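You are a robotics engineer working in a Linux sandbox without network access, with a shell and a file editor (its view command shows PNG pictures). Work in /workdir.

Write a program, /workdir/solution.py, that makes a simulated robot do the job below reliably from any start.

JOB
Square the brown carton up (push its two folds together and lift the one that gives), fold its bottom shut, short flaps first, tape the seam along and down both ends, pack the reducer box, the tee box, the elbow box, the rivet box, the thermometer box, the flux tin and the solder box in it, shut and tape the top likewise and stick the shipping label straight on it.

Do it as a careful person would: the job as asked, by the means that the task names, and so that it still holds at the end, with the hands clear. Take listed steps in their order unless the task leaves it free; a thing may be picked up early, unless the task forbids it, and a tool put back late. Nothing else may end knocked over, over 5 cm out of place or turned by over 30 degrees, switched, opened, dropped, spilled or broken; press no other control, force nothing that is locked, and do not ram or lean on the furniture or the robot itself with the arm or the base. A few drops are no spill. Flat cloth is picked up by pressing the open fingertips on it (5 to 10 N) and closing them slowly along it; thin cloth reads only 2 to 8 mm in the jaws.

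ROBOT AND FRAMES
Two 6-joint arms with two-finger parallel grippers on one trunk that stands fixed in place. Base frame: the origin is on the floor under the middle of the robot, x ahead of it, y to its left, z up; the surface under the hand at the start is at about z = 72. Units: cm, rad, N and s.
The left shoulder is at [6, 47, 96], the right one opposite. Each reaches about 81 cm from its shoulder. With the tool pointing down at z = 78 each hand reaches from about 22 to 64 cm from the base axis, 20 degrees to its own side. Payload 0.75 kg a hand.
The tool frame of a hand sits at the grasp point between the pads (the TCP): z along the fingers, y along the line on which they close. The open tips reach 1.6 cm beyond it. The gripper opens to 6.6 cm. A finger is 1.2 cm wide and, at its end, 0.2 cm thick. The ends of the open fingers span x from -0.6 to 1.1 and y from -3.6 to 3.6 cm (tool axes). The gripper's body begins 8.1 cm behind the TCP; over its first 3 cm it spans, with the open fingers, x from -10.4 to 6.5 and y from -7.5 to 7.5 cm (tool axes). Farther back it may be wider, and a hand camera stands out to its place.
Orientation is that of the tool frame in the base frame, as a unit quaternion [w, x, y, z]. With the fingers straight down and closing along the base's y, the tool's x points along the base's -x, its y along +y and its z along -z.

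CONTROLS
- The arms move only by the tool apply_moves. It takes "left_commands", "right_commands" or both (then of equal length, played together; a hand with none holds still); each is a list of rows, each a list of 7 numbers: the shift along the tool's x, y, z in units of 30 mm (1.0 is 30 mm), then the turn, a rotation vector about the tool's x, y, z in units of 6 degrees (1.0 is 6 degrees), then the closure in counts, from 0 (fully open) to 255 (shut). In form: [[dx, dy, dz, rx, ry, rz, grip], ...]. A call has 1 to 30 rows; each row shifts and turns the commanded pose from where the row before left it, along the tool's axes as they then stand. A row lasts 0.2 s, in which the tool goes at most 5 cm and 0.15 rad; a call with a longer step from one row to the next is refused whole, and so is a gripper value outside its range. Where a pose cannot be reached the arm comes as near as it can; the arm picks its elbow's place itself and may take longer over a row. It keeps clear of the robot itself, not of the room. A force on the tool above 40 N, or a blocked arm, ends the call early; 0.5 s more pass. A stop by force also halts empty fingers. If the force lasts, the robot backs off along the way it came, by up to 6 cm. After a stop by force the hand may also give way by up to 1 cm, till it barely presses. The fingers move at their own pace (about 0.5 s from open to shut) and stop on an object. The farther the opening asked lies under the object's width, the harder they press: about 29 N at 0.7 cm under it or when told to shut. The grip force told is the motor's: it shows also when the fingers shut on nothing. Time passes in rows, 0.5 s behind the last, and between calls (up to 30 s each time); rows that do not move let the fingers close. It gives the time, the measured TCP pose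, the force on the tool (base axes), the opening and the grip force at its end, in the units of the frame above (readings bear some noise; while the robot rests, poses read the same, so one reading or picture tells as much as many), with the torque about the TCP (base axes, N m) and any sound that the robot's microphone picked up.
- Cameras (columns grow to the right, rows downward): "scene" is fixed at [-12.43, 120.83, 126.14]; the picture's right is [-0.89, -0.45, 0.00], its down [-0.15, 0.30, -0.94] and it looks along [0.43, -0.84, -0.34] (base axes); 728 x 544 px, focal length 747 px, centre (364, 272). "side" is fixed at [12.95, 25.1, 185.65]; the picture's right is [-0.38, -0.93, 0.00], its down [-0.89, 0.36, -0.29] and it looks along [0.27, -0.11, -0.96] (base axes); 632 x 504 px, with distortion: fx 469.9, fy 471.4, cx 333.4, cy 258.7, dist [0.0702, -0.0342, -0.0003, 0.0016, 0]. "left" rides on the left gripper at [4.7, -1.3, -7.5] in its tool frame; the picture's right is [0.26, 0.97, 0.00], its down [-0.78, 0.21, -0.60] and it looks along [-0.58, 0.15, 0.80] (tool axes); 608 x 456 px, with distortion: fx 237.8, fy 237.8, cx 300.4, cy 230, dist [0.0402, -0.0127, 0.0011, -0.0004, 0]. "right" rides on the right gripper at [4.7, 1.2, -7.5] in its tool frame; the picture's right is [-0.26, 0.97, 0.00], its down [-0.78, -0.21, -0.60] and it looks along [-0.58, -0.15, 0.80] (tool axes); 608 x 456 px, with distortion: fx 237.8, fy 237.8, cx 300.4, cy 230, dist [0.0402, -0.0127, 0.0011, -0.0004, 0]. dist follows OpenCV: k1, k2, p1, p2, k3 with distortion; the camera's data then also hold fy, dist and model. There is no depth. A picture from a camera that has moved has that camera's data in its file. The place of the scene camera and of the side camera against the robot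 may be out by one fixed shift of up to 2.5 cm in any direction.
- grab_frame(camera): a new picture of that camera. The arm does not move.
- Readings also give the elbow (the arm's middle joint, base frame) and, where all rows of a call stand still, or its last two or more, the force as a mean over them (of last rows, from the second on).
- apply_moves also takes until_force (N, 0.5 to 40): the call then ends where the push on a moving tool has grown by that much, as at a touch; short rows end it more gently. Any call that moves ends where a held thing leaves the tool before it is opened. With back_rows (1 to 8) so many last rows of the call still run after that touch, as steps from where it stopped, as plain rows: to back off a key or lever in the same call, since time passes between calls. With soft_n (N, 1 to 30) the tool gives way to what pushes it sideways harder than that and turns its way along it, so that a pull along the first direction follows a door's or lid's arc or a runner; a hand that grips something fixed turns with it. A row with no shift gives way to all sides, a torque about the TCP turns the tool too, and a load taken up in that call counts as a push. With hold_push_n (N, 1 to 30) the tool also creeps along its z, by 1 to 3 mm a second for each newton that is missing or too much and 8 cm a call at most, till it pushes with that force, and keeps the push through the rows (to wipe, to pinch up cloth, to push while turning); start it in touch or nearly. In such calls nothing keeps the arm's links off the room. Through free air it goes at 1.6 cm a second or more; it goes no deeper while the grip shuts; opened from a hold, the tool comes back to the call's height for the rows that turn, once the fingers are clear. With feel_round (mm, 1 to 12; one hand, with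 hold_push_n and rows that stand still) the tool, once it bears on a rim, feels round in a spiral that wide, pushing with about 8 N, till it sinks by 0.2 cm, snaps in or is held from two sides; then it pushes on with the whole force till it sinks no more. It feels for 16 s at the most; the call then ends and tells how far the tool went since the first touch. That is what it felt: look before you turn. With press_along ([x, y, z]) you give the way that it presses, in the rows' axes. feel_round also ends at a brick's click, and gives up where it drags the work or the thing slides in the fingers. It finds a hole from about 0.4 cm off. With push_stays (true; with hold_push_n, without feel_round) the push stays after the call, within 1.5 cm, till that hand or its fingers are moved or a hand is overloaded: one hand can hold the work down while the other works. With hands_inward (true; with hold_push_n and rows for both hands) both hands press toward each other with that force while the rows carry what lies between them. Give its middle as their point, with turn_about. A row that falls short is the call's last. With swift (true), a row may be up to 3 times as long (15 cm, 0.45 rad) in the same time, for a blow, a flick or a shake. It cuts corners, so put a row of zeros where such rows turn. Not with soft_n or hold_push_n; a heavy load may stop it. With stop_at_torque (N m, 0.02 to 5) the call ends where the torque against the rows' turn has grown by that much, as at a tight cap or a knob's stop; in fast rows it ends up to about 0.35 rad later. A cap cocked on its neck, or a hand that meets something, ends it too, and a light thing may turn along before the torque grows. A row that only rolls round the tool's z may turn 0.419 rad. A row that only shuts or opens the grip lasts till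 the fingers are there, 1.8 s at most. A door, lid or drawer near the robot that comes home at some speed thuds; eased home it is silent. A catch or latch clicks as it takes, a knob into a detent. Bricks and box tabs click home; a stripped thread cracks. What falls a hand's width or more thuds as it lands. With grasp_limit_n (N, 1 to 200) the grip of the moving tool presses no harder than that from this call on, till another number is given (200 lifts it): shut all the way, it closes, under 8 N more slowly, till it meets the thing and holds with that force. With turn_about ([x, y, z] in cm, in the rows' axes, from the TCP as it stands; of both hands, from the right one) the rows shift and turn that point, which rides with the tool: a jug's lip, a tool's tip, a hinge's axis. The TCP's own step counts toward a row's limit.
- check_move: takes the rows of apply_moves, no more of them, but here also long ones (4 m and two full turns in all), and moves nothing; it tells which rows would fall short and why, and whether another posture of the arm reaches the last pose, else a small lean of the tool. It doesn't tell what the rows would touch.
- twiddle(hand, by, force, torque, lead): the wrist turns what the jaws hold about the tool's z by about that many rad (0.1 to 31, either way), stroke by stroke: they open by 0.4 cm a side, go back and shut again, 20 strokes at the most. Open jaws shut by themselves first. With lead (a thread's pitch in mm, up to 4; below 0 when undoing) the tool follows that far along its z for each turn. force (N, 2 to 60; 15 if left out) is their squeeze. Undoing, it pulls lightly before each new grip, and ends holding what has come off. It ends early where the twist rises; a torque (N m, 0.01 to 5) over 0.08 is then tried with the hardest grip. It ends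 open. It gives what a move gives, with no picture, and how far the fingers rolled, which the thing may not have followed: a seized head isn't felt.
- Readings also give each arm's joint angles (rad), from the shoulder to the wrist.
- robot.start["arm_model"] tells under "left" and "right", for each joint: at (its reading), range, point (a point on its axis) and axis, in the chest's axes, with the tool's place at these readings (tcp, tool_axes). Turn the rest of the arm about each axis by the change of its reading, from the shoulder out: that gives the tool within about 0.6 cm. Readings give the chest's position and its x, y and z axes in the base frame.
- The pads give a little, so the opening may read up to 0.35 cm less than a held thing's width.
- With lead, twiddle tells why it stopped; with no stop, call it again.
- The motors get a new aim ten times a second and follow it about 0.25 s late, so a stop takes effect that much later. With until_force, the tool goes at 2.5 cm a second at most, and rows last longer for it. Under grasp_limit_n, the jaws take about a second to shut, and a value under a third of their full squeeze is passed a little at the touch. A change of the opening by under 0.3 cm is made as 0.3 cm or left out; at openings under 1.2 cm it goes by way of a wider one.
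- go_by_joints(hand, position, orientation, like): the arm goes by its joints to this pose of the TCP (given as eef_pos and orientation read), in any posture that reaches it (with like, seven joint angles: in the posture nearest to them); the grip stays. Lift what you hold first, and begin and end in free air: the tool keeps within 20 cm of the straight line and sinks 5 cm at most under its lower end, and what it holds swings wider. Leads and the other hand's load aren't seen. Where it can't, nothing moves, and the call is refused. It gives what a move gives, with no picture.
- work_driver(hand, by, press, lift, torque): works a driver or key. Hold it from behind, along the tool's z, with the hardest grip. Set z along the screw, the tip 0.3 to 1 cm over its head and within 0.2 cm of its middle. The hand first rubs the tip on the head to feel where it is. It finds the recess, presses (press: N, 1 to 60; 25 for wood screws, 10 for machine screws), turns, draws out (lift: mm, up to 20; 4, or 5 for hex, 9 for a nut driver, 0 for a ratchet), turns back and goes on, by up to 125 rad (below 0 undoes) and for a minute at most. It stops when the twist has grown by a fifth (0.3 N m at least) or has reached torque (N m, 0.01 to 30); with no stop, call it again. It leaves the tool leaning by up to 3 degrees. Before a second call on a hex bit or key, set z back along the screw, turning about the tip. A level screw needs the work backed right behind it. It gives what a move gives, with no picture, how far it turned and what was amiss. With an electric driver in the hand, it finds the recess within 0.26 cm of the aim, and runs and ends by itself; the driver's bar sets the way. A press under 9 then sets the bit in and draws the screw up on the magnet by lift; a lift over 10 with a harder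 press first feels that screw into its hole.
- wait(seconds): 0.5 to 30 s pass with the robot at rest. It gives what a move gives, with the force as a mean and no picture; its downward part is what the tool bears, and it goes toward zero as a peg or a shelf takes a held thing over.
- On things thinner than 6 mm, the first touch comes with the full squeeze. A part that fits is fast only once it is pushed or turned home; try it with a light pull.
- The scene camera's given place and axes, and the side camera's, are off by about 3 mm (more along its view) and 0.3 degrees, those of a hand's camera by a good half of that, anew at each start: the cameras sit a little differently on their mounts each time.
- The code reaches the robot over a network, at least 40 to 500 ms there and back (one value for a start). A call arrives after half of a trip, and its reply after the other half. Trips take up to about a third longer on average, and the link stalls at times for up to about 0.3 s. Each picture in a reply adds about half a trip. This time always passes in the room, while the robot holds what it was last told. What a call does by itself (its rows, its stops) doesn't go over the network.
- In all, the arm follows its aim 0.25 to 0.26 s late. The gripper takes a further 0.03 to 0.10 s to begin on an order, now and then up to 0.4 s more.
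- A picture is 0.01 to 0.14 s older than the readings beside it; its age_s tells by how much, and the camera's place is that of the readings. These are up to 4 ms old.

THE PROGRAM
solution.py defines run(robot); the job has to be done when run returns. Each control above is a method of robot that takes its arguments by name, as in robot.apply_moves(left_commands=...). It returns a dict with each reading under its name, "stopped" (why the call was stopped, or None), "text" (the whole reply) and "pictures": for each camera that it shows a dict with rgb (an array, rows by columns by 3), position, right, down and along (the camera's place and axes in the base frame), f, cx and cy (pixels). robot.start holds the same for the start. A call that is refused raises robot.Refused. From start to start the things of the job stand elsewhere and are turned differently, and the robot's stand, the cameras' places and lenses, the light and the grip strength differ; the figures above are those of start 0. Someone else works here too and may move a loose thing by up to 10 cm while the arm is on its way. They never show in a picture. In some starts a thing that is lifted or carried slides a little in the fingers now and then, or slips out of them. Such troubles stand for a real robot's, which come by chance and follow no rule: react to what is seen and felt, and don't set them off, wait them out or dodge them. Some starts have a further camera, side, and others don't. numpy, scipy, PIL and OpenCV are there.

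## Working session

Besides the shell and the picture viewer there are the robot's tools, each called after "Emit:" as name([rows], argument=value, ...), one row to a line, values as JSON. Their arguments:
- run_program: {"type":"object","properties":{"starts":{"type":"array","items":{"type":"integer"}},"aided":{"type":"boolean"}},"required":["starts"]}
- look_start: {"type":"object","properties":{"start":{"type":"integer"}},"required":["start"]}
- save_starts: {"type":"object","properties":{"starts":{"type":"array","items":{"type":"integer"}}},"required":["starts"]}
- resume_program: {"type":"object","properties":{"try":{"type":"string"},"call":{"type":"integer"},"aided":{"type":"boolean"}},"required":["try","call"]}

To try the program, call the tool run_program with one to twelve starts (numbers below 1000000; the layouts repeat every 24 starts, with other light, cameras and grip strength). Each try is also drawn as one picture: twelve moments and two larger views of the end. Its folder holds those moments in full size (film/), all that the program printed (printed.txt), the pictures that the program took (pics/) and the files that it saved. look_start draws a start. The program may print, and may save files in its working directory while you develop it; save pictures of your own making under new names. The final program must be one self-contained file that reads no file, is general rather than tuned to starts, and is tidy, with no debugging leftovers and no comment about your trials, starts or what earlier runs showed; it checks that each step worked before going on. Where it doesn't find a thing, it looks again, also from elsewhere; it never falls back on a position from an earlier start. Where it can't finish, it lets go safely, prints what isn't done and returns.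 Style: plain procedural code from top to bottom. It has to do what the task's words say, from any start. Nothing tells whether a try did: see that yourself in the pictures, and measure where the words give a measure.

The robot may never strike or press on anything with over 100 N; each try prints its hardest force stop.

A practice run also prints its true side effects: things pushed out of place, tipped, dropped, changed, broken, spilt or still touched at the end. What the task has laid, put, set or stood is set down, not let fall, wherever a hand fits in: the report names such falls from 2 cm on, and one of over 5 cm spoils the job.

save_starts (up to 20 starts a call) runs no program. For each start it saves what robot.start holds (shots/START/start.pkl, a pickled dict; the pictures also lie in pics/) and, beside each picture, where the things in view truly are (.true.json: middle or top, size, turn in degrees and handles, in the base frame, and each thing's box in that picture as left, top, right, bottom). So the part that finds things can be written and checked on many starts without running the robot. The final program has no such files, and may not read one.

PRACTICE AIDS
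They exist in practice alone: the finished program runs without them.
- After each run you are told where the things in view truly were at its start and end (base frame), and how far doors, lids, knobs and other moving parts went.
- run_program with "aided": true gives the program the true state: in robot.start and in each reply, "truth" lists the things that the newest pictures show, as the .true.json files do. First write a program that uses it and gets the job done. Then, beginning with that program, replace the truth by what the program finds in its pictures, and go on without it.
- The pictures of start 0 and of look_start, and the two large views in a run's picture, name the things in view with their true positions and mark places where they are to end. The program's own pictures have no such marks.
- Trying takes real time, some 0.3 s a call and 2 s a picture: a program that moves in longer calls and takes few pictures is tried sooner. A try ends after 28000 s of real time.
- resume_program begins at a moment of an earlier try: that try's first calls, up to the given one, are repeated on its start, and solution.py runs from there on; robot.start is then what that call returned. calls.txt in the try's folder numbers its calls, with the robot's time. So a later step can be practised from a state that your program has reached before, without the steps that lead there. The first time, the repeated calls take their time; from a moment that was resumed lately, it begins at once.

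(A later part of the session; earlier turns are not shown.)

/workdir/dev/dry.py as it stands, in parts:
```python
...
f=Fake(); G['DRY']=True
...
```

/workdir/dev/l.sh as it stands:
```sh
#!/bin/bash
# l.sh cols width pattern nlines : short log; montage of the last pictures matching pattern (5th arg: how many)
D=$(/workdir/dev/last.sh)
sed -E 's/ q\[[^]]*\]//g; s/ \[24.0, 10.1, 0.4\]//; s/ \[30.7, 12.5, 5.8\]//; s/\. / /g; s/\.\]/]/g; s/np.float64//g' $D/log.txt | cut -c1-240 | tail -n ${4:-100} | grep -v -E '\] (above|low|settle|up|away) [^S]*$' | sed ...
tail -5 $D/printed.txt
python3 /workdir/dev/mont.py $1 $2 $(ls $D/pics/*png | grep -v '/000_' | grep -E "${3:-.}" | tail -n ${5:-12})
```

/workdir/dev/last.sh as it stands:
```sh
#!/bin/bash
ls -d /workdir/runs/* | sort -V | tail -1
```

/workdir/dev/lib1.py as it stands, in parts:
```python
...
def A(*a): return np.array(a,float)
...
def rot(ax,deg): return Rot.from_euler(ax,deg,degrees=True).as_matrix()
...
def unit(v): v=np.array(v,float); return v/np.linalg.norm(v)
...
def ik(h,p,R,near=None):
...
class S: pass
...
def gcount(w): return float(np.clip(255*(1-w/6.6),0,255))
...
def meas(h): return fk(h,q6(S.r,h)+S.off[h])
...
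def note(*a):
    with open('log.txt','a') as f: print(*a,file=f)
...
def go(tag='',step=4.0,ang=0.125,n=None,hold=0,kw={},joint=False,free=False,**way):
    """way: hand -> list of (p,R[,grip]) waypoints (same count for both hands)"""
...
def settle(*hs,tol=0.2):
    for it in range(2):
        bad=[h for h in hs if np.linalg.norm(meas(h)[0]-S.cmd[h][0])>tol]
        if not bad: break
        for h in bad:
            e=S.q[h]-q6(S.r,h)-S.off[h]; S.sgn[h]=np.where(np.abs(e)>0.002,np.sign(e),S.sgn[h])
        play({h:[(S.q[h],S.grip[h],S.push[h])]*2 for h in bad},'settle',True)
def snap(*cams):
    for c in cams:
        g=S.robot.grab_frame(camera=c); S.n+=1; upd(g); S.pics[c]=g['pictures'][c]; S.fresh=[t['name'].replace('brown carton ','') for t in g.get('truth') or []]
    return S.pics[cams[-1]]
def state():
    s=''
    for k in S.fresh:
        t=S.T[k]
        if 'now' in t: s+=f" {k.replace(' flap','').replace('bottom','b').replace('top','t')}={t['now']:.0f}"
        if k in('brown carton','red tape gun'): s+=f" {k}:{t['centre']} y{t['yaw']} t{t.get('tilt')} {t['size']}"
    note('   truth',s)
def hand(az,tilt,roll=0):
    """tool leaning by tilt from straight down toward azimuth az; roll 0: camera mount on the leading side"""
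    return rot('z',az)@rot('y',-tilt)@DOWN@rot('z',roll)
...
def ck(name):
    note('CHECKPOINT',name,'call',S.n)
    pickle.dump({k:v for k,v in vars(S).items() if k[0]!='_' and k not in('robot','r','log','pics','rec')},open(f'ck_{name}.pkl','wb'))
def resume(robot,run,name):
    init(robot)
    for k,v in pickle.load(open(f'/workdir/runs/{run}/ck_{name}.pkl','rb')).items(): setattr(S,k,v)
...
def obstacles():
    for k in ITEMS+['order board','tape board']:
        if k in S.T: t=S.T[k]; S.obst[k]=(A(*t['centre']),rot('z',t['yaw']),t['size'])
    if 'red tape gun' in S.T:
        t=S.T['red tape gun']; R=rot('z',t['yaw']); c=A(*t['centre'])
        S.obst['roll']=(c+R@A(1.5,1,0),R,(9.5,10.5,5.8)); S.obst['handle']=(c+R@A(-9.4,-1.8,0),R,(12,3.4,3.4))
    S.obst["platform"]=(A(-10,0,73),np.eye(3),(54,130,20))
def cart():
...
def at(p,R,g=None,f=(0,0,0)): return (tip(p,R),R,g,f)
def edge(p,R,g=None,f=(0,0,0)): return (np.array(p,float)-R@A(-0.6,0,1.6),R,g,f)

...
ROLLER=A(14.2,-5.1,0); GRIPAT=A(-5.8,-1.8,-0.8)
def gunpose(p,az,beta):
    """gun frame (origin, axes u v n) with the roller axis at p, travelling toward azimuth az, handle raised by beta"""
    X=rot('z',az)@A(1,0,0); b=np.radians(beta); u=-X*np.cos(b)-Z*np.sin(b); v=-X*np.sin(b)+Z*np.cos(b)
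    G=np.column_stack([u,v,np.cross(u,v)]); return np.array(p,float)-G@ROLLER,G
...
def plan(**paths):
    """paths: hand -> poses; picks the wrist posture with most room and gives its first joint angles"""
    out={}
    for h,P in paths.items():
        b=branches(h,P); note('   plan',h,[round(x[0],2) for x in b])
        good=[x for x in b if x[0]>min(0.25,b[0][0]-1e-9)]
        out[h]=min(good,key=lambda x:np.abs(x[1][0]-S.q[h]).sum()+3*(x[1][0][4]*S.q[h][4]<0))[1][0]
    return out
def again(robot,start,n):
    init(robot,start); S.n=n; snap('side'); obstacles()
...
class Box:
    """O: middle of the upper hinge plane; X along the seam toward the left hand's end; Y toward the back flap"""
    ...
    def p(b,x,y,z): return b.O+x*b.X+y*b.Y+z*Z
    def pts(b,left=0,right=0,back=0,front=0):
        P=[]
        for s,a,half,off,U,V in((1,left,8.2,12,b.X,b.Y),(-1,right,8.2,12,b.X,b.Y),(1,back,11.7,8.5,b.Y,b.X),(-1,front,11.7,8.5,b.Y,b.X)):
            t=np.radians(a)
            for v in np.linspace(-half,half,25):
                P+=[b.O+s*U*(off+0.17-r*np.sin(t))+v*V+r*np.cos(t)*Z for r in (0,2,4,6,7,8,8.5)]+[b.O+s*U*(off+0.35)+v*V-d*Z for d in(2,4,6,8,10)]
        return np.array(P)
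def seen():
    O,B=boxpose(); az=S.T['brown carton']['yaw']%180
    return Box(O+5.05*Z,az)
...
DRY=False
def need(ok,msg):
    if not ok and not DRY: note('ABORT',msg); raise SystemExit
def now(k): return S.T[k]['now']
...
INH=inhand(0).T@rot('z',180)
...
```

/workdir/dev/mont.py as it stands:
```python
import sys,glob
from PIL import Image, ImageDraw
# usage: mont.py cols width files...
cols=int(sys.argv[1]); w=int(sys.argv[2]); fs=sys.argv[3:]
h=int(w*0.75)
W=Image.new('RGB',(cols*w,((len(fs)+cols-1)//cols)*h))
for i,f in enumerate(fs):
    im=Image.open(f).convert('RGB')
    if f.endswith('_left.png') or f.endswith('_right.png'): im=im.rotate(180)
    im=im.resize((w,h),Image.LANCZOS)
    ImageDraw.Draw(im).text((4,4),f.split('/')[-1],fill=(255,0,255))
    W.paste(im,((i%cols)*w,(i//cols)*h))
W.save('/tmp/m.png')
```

```bash
cd /workdir; dev/l.sh 4 440 '.' 100 12
```

```text
[40.8   2.75 90.65] 136.0
   plan 0.08789208423434802
[145 261] hop r p[40.2 -39.3 85 ] d[0 0.1 -0.1] a0 F[-1 -0 1]
   truth  C:[34.5, -3.2, 85.6] y-44.0 t90 gun:[45.2, -35.0, 76.1] y10.0 t0 back b=53 left b=89 left wall=88
   truth  C:[34.5, -3.2, 85.6] y-44.0 t90 gun:[45.3, -35.0, 76.1] y10.0 t0 back b=53 left b=89 left wall=88
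[153 271] shut r p[40 -37.4 75.5] d[0 0 0] a0 F[0 3 4] o5.4 STOP row 2 (right hand):  40 N (t
   gun in hand [ 5.5 -0.9 -0.4] [-3.6  1.4 -0.9] [45.3, -35.7, 76.1] 13.0 0
[155 274] roll r p[42.6 -36.2 83.5] d[0.4 -0.4 -0.1] a1 F[-6 1 -1] o2.2
   gun in hand [ 5.8 -1.3 -0.6] [-3.6  0.4 -1.1] [48.5, -36.0, 83.1] -1.0 43
[157 278] roll r p[45.7 -35.2 88.2] d[0.2 -0.2 -0.1] a1 F[1 0 -1] o2.2
   gun in hand [ 5.9 -1.4 -0.6] [-3.3  0.4 -1.6] [51.3, -37.0, 86.4] -9.0 78
[159 281] lift r p[47.4 -35.5 99 ] d[0.5 -0.5 -0.7] a2 F[0 -0 -9] o2.2
   gun in hand [ 6  -1.7 -0.8] [-3.3  0  -1.8] [52.4, -38.2, 96.3] -14.0 90
CHECKPOINT gun call 162
[163 285] near r p[56 -11.3 107.2] d[-0.2 -0.4 -0.6] a1 F[-5 -4 -4] o2.2
   gun in hand [ 5.7 -1.9 -0.5] [-3.5 -0.2 -1.5] [57.3, -13.4, 101.7] 2.0 94
   plan left [(0.96), (0.09)]
[166 291] close l p[35.2 8.4 93.9] d[0.3 -0 1.3] a2 F[-6 3 32] o3.1
   truth  C:[35.3, -1.8, 85.6] y-47.0 t90 left b=89 front b=78 gun:[57.3, -13.4, 101.7] y3.0 t94 left wall=88 back b=58 right b=89
CHECKPOINT held call 169
```

View /tmp/m.png

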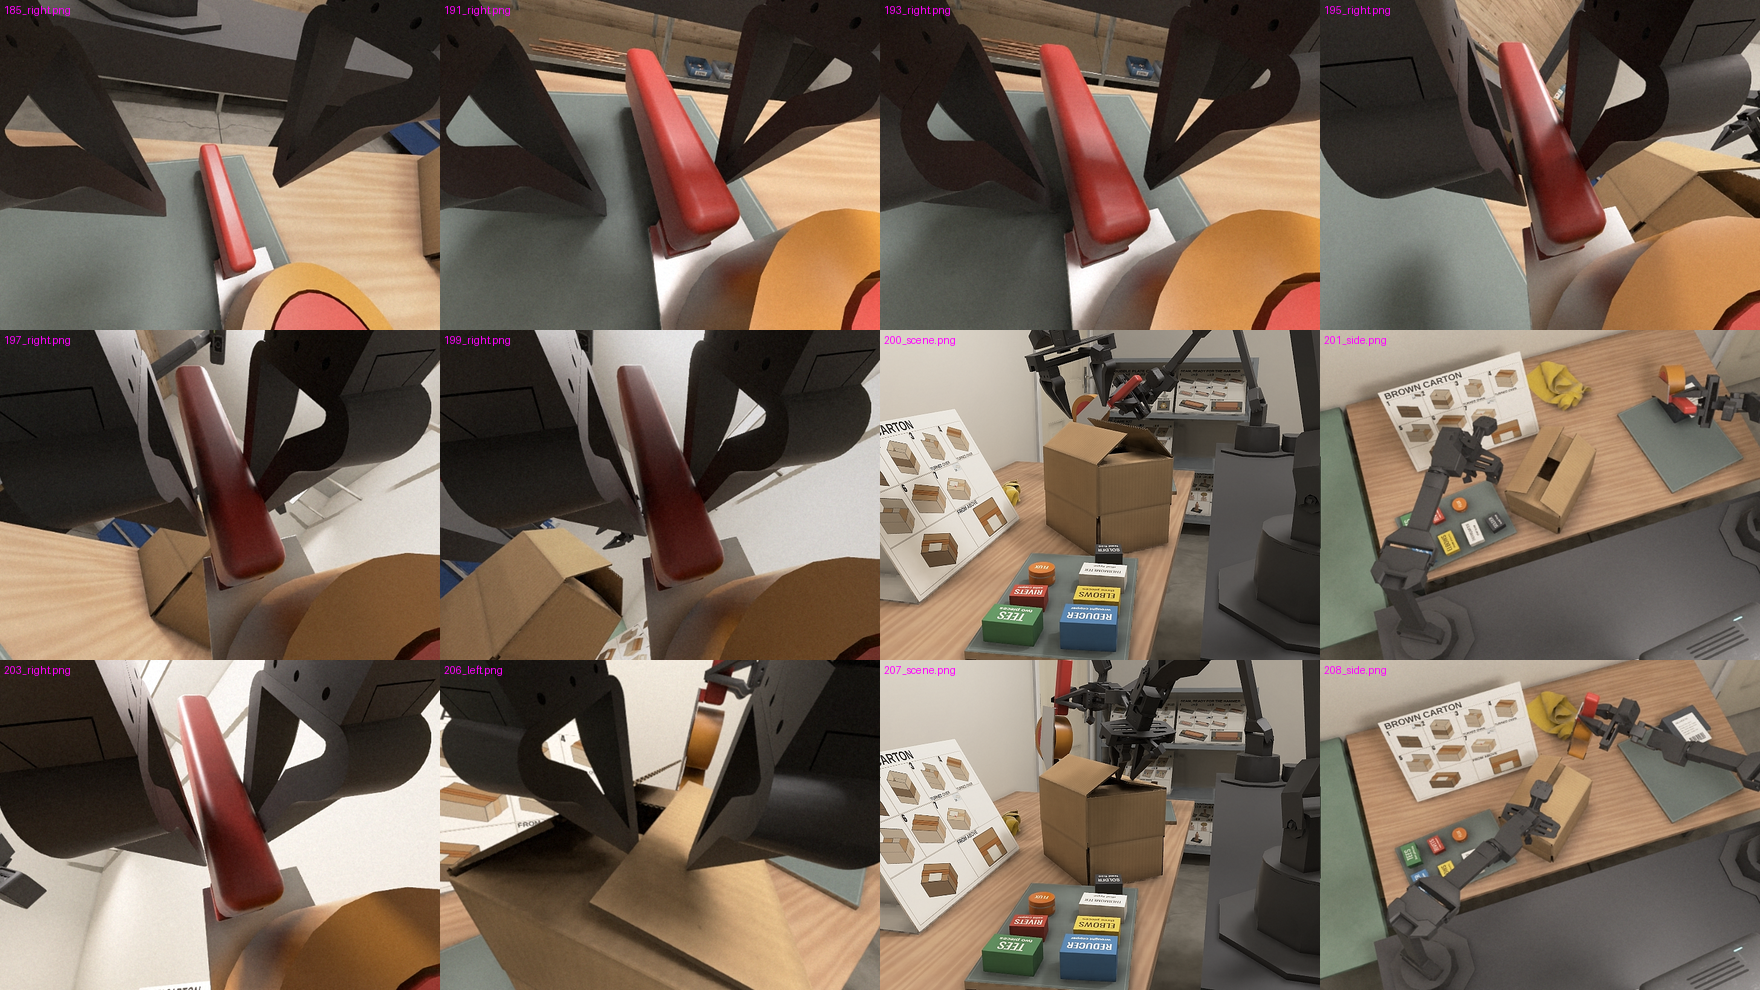

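```bash
cd /workdir
cat >> dev/lib1.py <<'E'
def holdgun():
    if DRY: S.gc=A(5.7,-1.9,-0.5); S.gR=INH.T@rot('y',6); return
    snap('right'); t=S.T['red tape gun']; p,R=meas('right'); c=R.T@(A(*t['centre'])-p); d=R.T@(A(*t['centre'])-A(*t['handles'][0]))
    u=unit(d*A(1,0,1)); v=A(0,-1,0); S.gc=c; S.gR=np.column_stack([u,v,np.cross(u,v)]); note('   gun in hand',c.round(1),d.round(1),'roller',(c+S.gR@ROLLER).round(1))
def roller(b,x,z,beta,f=(0,0),y=0):
    o,G=gunpose(b.p(x,y,z),b.az,beta); R=G@S.gR.T; p=o-R@S.gc
    return (p,R,255,f[0]*b.X+(f[1]+4)*Z)
def where(b):
    t=S.T['red tape gun']; c=A(*t['centre']); p,R=meas('right'); r=c+R@S.gR@ROLLER-b.O; note('   roller at',A(r@b.X,r@b.Y,r[2]).round(1),[k for k in S.fresh if 'tape' in k])
E
cat > dev/e20.py <<'E'
def run(robot):
    again(robot,8,164)
    b=seen(); holdgun()
    if DRY: b=Box((40.6,3,90.65),136); S.cmd['right']=roller(b,-19,-3,85)[:2]; S.q['right']=ik('right',*S.cmd['right'],S.q['right'])
    note(b.O,b.az); S.P=b.pts(90,90,90,90)
    def top(z,w,f=0): return at(b.p(7.5,0,z),hand(b.az+180,25),gcount(w),-f*Z)
    q=plan(left=[top(8,6.6),top(0,3)])
    go('above',joint=q,free=True,left=top(8,6.6)); go('close',step=1,left=[top(5.3,6.6),top(3,6.6,8),top(0.7,6.6,16),top(0.6,6.6,20)]); snap('scene','side'); state()
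    need(min(now('back bottom flap'),now('front bottom flap'))>85,'flaps')
    if not DRY: b=seen()
    go('wall',step=1.5,free=True,right=roller(b,-15.5,-5,85)); settle('right'); snap('side'); where(b)
    ck('wall')
    go('touch',step=0.5,hold=3,right=[roller(b,-13.5,-5,85),roller(b,-13.5,-5,85,(6,0))]); snap('right','side'); where(b); state()
    go('up',step=0.7,right=roller(b,-13.5,0.3,85,(6,0))); snap('side'); where(b); state()
    go('round',step=0.5,right=[roller(b,-12.35-1.15*np.cos(a),0.3+1.15*np.sin(a),85,(6*np.cos(a),-6*np.sin(a))) for a in np.radians([30,60,90])]+[roller(b,-8,1.5,75,(0,-7))]); snap('left','side'); where(b); state()
    go('top',step=1,right=roller(b,-3,1.5,75,(0,-7))); snap('left','right','scene','side'); where(b); state()
    ck('half')
E
cat dev/lib1.py dev/e20.py > solution.py; python3 dev/dry.py 039_start8 gun
```

```text
plan left [(0.97), (0.09)]
CHECKPOINT wall call 173
CHECKPOINT half call 186
time 20
```

Emit:
resume_program(try="039_start8", call=164, aided=true)

```text
start 8: the program ran to its end; ended at 317 s after 23 calls; force stops 1, the hardest at 40 N; side effects: order gun is still touched; carton back bottom is still touched; carton front bottom is still touched; picture: runs/040_start8/film.png
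truly, at the start (base frame, cm): brown carton middle [45.4, 2.7, 72.2], turned -90.0 degrees; reducer box middle [32.1, 45.3, 75.2], turned 9.0 degrees; brown carton inside top [41.0, 2.7, 80.8], turned -90.0 degrees; tee box middle [42.4, 46.7, 74.8], turned 4.0 degrees; elbow box middle [33.1, 37.6, 74.6], turned 8.0 degrees; rivet box middle [43.5, 39.0, 74.5], turned 11.0 degrees; thermometer box middle [34.2, 29.9, 74.7], turned 5.0 degrees; flux tin middle [44.5, 31.2, 74.6], turned 7.0 degrees; solder box middle [35.2, 22.1, 75.0], turned 10.0 degrees; shipping label middle [54.9, -49.4, 80.7], turned -80.0 degrees; brown carton front bottom flap middle [36.1, 2.7, 72.2], turned to 0.0 degrees (shut 90.0, open 0.0); brown carton left bottom flap middle [36.4, 6.2, 72.9], turned to 0.0 degrees (shut 90.0, open 0.0); brown carton back bottom flap middle [36.1, -14.3, 73.2], turned to 0.0 degrees (shut 90.0, open 0.0); brown carton left wall middle [45.4, 6.2, 72.9], turned to 2.0 degrees (shut 90.0, open 0.0); order board middle [38.8, 34.4, 72.6], turned 7.0 degrees; brown carton back wall middle [45.5, -14.3, 73.2], turned to 178.0 degrees (shut 90.0, open 0.0)
truly, at the end (base frame, cm): brown carton middle [34.5, -3.3, 85.6], turned -44.0 degrees; reducer box middle [32.1, 45.3, 75.2], turned 9.0 degrees; brown carton inside top [40.6, 2.9, 90.1], turned -44.0 degrees; tee box middle [42.4, 46.7, 74.8], turned 4.0 degrees; elbow box middle [33.1, 37.6, 74.6], turned 8.0 degrees; rivet box middle [43.5, 39.0, 74.5], turned 11.0 degrees; thermometer box middle [34.2, 29.9, 74.7], turned 5.0 degrees; flux tin middle [44.5, 31.2, 74.6], turned 7.0 degrees; solder box middle [35.1, 22.6, 75.0], turned 16.0 degrees; shipping label middle [54.9, -49.4, 80.7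], turned -81.0 degrees; brown carton left bottom flap middle [35.1, 8.1, 90.3], turned to 90.0 degrees (shut 90.0, open 0.0); brown carton left wall middle [32.1, 11.2, 85.6], turned to 87.8 degrees (shut 90.0, open 0.0); red tape gun middle [43.4, 0.1, 107.0], turned -42.0 degrees; brown carton front bottom flap middle [37.5, -0.2, 90.7], turned to 90.3 degrees (shut 90.0, open 0.0); brown carton back bottom flap middle [44.1, 5.6, 90.7], turned to 90.3 degrees (shut 90.0, open 0.0); brown carton back wall middle [47.1, 8.7, 85.6], turned to 92.2 degrees (shut 90.0, open 0.0)
truly, parts that move: brown carton front bottom flap turns from 90 (shut) to 0 (open) degrees: 0 at the start, 0 to 90.3 on the way, 90.3 at the end; brown carton left bottom flap turns from 90 (shut) to 0 (open) degrees: 0 at the start, 0 to 90 on the way, 90 at the end; brown carton back bottom flap turns from 90 (shut) to 0 (open) degrees: 0 at the start, 0 to 90.3 on the way, 90.3 at the end; brown carton left wall turns from 90 (shut) to 0 (open) degrees: 2 at the start, 2 to 87.8 on the way, 87.8 at the end; brown carton back wall turns from 90 (shut) to 0 (open) degrees: 178 at the start, 92.2 to 178 on the way, 92.2 at the end; brown carton right bottom flap turns from 90 (shut) to 0 (open) degrees: 89.8 at the start, 89.8 to 89.8 on the way, 89.8 at the end
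```

```bash
cd /workdir; dev/l.sh 3 600 '.' 100 6
```

```text
   gun in hand [ 5.9 -1.9 -0.5] [ 9.3 -1.7  1.1] roller [20   3.2  1.2]
[40.8   2.75 90.65] 136.0
   plan left [(0.96), (0.09)]
[168 292] close l p[35 8.5 92.7] d[0 0.1 0 ] a0 F[-3 4 27] o6.5
   truth  C:[34.5, -3.3, 85.6] y-44.0 t90 left b=90 left wall=88 gun:[57.2, -13.3, 101.5] y-1.0 t94 front b=90 back b=90
   CLEAR right -0.8 handle row 0
[171 295] wall r p[54.3 -8 105.9] d[0.4 0.1 0.1] a1 F[1 1 -8] o2.2
   CLEAR right -0.7 handle row 0
   CLEAR right -0.7 handle row 0
   roller at [-15.5  -0.1  -5.1] ['gun']
CHECKPOINT wall call 174
   CLEAR right -0.7 handle row 1
[175 301] touch r p[51.4 -5.8 105.9] d[-1 1 0] a4 F[7 2 -7] o2.2
   roller at [-13.4  -0.1  -5 ] ['gun']
   truth  C:[34.5, -3.3, 85.6] y-44.0 t90 left b=90 left wall=88 gun:[52.5, -8.6, 100.5] y-50.0 t88 front b=90 back b=90
   CLEAR right -1.0 handle row 1
   roller at [-12.9   0.2   0.7] ['gun']
   truth  C:[34.5, -3.3, 85.6] y-44.0 t90 left b=90 left wall=88 gun:[52.3, -8.2, 106.1] y-43.0 t89 front b=90 back b=90
[180 311] round r p[45.7 -0.6 112 ] d[-0.2 -0.1 -0.2] a1 F[-4 -6 -2] o2.2 heard: rip
   roller at [-7.8 -0.1  1.3] ['gun']
   truth  C:[34.5, -3.3, 85.6] y-44.0 t90 left b=90 left wall=88 gun:[47.2, -3.6, 107.0] y-43.0 t89 front b=90 back b=90
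[183 314] top r p[41.9 3 111.9] d[-0.4 0 -0.3] a1 F[-3 -5 -2] o2.2
   roller at [-2.4 -0.1  1.3] ['gun']
   truth  C:[34.5, -3.3, 85.6] y-44.0 t90 left b=90 left wall=88 gun:[43.4, 0.1, 107.0] y-42.0 t90 front b=90 back b=90
CHECKPOINT half call 187
```

View /tmp/m.png

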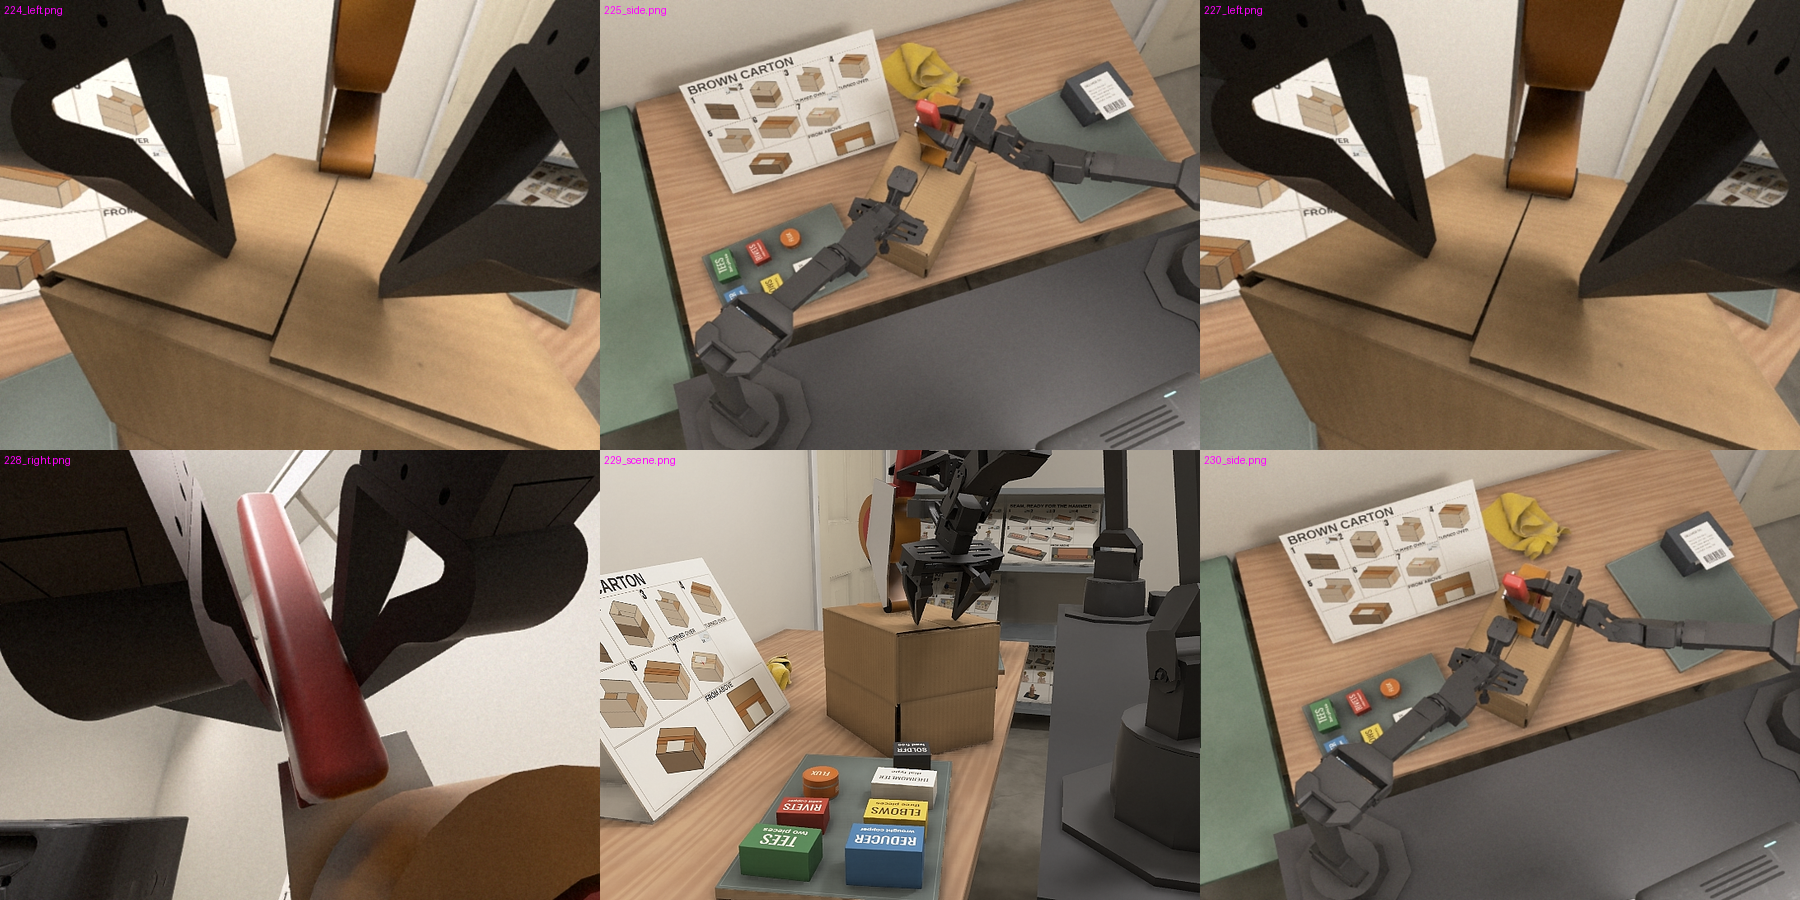

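```bash
cd /workdir; grep -E 'heard| up ' runs/040_start8/log.txt | cut -c1-150; sed -i 's/    S.obst\["platform"\]/    if S.r["right_grasp_force"]>5 and S.r["right_opening"]>1.5: S.obst.pop("roll",0); S.obst.pop("handle",0)\n    S.obst["platform"]/' dev/lib1.py
cat > dev/e21.py <<'E'
def run(robot):
    resume(robot,'040_start8','half'); S.obst.pop('roll',0); S.obst.pop('handle',0)
    b=Box((40.8,2.75,90.65),136)
    def top(z,w,f=0): return at(b.p(7.5,0,z),hand(b.az+180,25),gcount(w),-f*Z)
    def side(z,f=0,x=-3,y=5.8): return edge(b.p(x,y,z),hand(b.az+120,30)@rot('z',0),gcount(3),-f*Z)
    go('lift',step=1.5,left=[top(0.6,6.6),top(5,6.6),at(b.p(9,11,5),hand(b.az+150,25))]); snap('side'); state()
    go('top',step=1,right=roller(b,10,1.35,65,(0,-7))); snap('side'); where(b); state()
    go('over',step=2.5,free=True,left=side(4)); snap('left'); go('press',step=1,left=[side(0.2),side(0.2,15)])
    ck('edge')
    go('round',step=0.5,right=[roller(b,12.35,1.35,60,(0,-6))]+[roller(b,12.35+1.15*np.sin(a),0.2+1.15*np.cos(a),be,(-5*np.sin(a),-5*np.cos(a))) for a,be in zip(np.radians([30,60,90]),(55,50,45))]); snap('side'); where(b); state()
    go('down',step=0.7,right=roller(b,13.5,-5,45,(-5,0))); snap('scene'); where(b); state()
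    ck('tail')
    for be in(55,65,75):
        go(f'cut{be}',step=0.7,right=roller(b,13.5+max(0,be-61)*0.04,-5,be,(-5,0))); snap('scene'); where(b)
    go('off',step=1,right=roller(b,17,-6,70)); snap('scene','side'); state()
    ck('cut')
E
cat dev/lib1.py dev/e21.py > solution.py; python3 dev/dry.py 040_start8 half
```

```text
[178 305] up r p[51.1 -5.5 111.4] d[-1.3 1.3 0.3] a4 F[3. -1. -7.] o2.2 q[0.7 0.3 1.6 -0.5 -0.2 0.3]
[180 311] round r p[45.7 -0.6 112. ] d[-0.2 -0.1 -0.2] a1 F[-4. -6. -2.] o2.2 q[0.9 0.2 1.6 0.5 -0.2 -0.8] heard: rip
HANDCLEAR lift (0.6, 'mount', 8)
CHECKPOINT edge call 194
CHECKPOINT tail call 198
CHECKPOINT cut call 207
time 28
```

Emit:
resume_program(try="040_start8", call=187, aided=true)

```text
start 8: the program ran to its end; ended at 352 s after 20 calls; force stops 0; side effects: order gun is still touched; carton back bottom is still touched; order gun does not stay where it was left; picture: runs/041_start8/film.png
truly, at the start (base frame, cm): brown carton middle [45.4, 2.7, 72.2], turned -90.0 degrees; reducer box middle [32.1, 45.3, 75.2], turned 9.0 degrees; brown carton inside top [41.0, 2.7, 80.8], turned -90.0 degrees; tee box middle [42.4, 46.7, 74.8], turned 4.0 degrees; elbow box middle [33.1, 37.6, 74.6], turned 8.0 degrees; rivet box middle [43.5, 39.0, 74.5], turned 11.0 degrees; thermometer box middle [34.2, 29.9, 74.7], turned 5.0 degrees; flux tin middle [44.5, 31.2, 74.6], turned 7.0 degrees; solder box middle [35.2, 22.1, 75.0], turned 10.0 degrees; shipping label middle [54.9, -49.4, 80.7], turned -80.0 degrees; brown carton front bottom flap middle [36.1, 2.7, 72.2], turned to 0.0 degrees (shut 90.0, open 0.0); brown carton left bottom flap middle [36.4, 6.2, 72.9], turned to 0.0 degrees (shut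 90.0, open 0.0); brown carton back bottom flap middle [36.1, -14.3, 73.2], turned to 0.0 degrees (shut 90.0, open 0.0); brown carton left wall middle [45.4, 6.2, 72.9], turned to 2.0 degrees (shut 90.0, open 0.0); order board middle [38.8, 34.4, 72.6], turned 7.0 degrees; brown carton back wall middle [45.5, -14.3, 73.2], turned to 178.0 degrees (shut 90.0, open 0.0)
truly, at the end (base frame, cm): brown carton middle [34.3, -3.5, 85.6], turned -44.0 degrees; reducer box middle [32.1, 45.3, 75.2], turned 9.0 degrees; brown carton inside top [40.4, 2.7, 90.1], turned -44.0 degrees; tee box middle [42.4, 46.7, 74.8], turned 4.0 degrees; elbow box middle [33.1, 37.6, 74.6], turned 8.0 degrees; rivet box middle [43.5, 39.0, 74.5], turned 11.0 degrees; thermometer box middle [34.2, 29.9, 74.7], turned 5.0 degrees; flux tin middle [44.5, 31.2, 74.6], turned 7.0 degrees; solder box middle [35.1, 22.6, 75.0], turned 16.0 degrees; shipping label middle [54.9, -49.4, 80.7], turned -81.0 degrees; brown carton back bottom flap middle [43.9, 5.3, 90.7], turned to 90.3 degrees (shut 90.0, open 0.0); brown carton back wall middle [47.0, 8.4, 85.6], turned to 92.3 degrees (shut 90.0, open 0.0); red tape gun middle [29.3, 14.0, 103.4], turned -47.0 degrees; brown carton right bottom flap middle [46.4, -2.9, 90.3], turned to 90.0 degrees (shut 90.0, open 0.0); brown carton front bottom flap middle [37.4, -0.4, 90.7], turned to 90.3 degrees (shut 90.0, open 0.0); brown carton left bottom flap middle [34.9, 7.9, 90.3], turned to 90.0 degrees (shut 90.0, open 0.0)
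truly, parts that move: brown carton front bottom flap turns from 90 (shut) to 0 (open) degrees: 0 at the start, 0 to 90.3 on the way, 90.3 at the end; brown carton left bottom flap turns from 90 (shut) to 0 (open) degrees: 0 at the start, 0 to 90 on the way, 90 at the end; brown carton back bottom flap turns from 90 (shut) to 0 (open) degrees: 0 at the start, 0 to 90.3 on the way, 90.3 at the end; brown carton left wall turns from 90 (shut) to 0 (open) degrees: 2 at the start, 2 to 87.8 on the way, 87.7 at the end; brown carton back wall turns from 90 (shut) to 0 (open) degrees: 178 at the start, 92.2 to 178 on the way, 92.3 at the end; brown carton right bottom flap turns from 90 (shut) to 0 (open) degrees: 89.8 at the start, 89.7 to 90 on the way, 90 at the end
```

```bash
cd /workdir; sed -i 's/\[^S\]\*\$/[^Sh]*$/' dev/l.sh; dev/l.sh 3 600 'left|scene' 100 6
```

```text
   HANDCLEAR lift (0.6, 'mount', 8)
[188 321] lift l p[42 17.7 97.4] d[0.2 0.1 0.3] a1 F[-5 4 -2] o6.6
   truth  C:[34.5, -3.3, 85.6] y-44.0 t90 gun:[43.4, 0.1, 107.1] y-42.0 t90 left b=90 back b=90 left wall=88 front b=90
[190 326] top r p[30.2 14.3 111.2] d[-0.3 -0.2 -0.3] a2 F[-1 -8 -1] o2.2 heard: snap
   roller at [10  -0.1  1.4] ['gun']
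   truth  C:[34.5, -3.3, 85.6] y-44.0 t90 gun:[32.2, 10.7, 107.0] y-41.0 t90 left b=90 back b=90 left wall=88 front b=90 right b=90
[192 329] over l p[47.8 6.4 96.1] d[0.5 0.3 0.3] a1 F[-9 5 -1] o3.0
[194 332] press l p[47.6 6.3 92.9] d[0.3 0.2 0.9] a1 F[-8 7 24] o3.1
CHECKPOINT edge call 194
[195 338] round r p[25.6 20.4 108.2] d[2.2 -0.9 1 ] a3 F[-0 -10 -2] o2.2
   roller at [12   1.1  1.1] ['gun']
   truth  C:[34.5, -3.3, 85.6] y-44.0 t90 back b=90 gun:[28.2, 15.9, 105.5] y-43.0 t91 right b=90 front b=73 left b=90
[197 341] down r p[22.6 21.5 105.8] d[-0.9 0.2 3.8] a8 F[-4 8 12] o2.2
   roller at [12.8  1.2  0.5] ['gun']
   truth  C:[34.5, -3.3, 85.6] y-44.0 t90 back b=90 gun:[25.9, 17.0, 104.0] y-38.0 t93 right b=90 front b=73 left b=90
CHECKPOINT tail call 198
[199 344] cut55 r p[24.6 19.2 108.1] d[-1.1 0 4.3] a7 F[-5 10 10] o2.3
   roller at [13.2  1.2  0.6] ['gun']
[201 346] cut65 r p[27.9 16.6 110.3] d[0.1 -0.4 5.2] a7 F[-2 8 14] o2.2
   roller at [12.8  1.8  1 ] ['gun']
[203 348] cut75 r p[31.7 13.6 111.3] d[1.7 -1.3 5.5] a6 F[0 5 14] o2.2
   roller at [12.2  2   1 ] ['gun']
[205 351] off r p[27.6 17.7 107.1] d[0.9 -0.5 2.6] a6 F[1 -8 5] o2.2 heard: rip, snap
   truth  C:[34.3, -3.5, 85.6] y-44.0 t90 back b=90 gun:[29.3, 14.0, 103.4] y-47.0 t88 right b=90 front b=90 left b=90
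CHECKPOINT cut call 207
```

View /tmp/m.png

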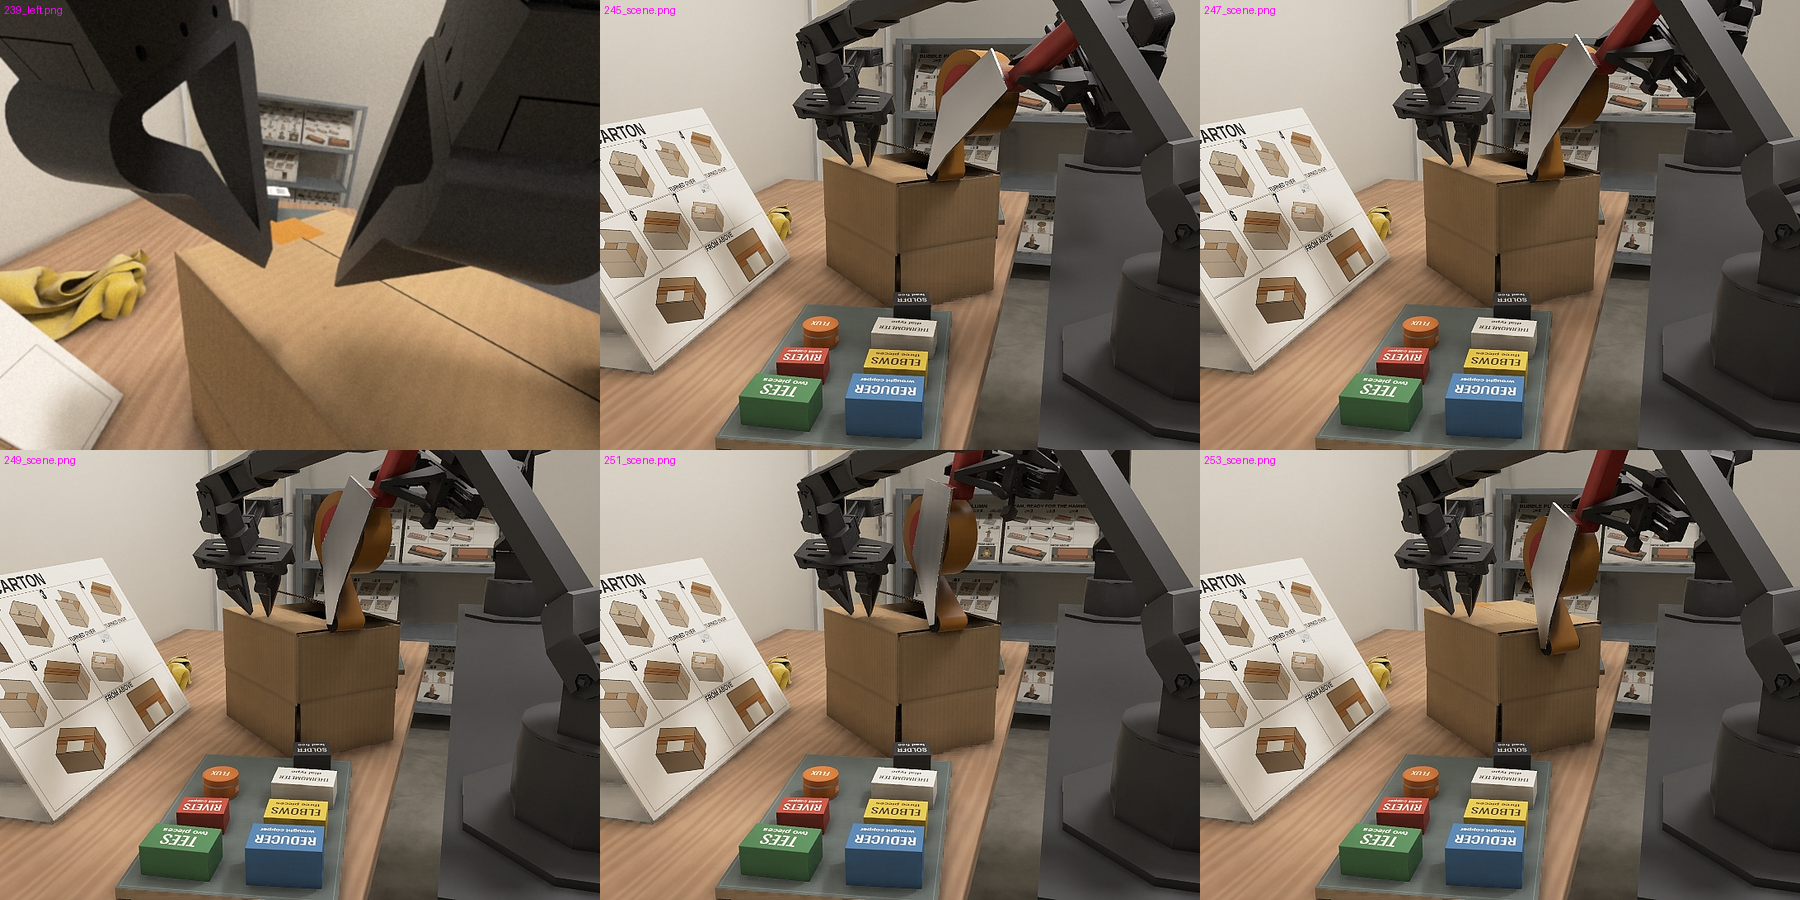

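```bash
cd /workdir; ls runs/041_start8/pics | grep png | tail -12 | tr '\n' ' '; python3 - <<'E'
import cv2,numpy as np
def crop(f,x0,y0,w,h,W=600):
    a=cv2.imread(f)[y0:y0+h,x0:x0+w]; return cv2.resize(a,(W,int(W*3/4)),interpolation=cv2.INTER_CUBIC)
import glob
D='runs/041_start8/pics/'; s=sorted(glob.glob(D+'*side.png'))
top=[crop(D+'239_left.png',220,170,200,150),crop(s[-3],270,90,180,135),crop(s[-1],270,90,180,135)]
bot=[crop(D+'245_scene.png',270,130,240,180),crop(D+'253_scene.png',270,130,240,180),crop(s[-4],270,90,180,135)]
print(s[-4:])
cv2.imwrite('/tmp/m.png',np.vstack([np.hstack(top),np.hstack(bot)]))
E
```

```text
232_side.png 235_side.png 237_side.png 239_left.png 242_side.png 245_scene.png 247_scene.png 249_scene.png 251_scene.png 253_scene.png 254_side.png ['runs/041_start8/pics/235_side.png', 'runs/041_start8/pics/237_side.png', 'runs/041_start8/pics/242_side.png', 'runs/041_start8/pics/254_side.png']
```

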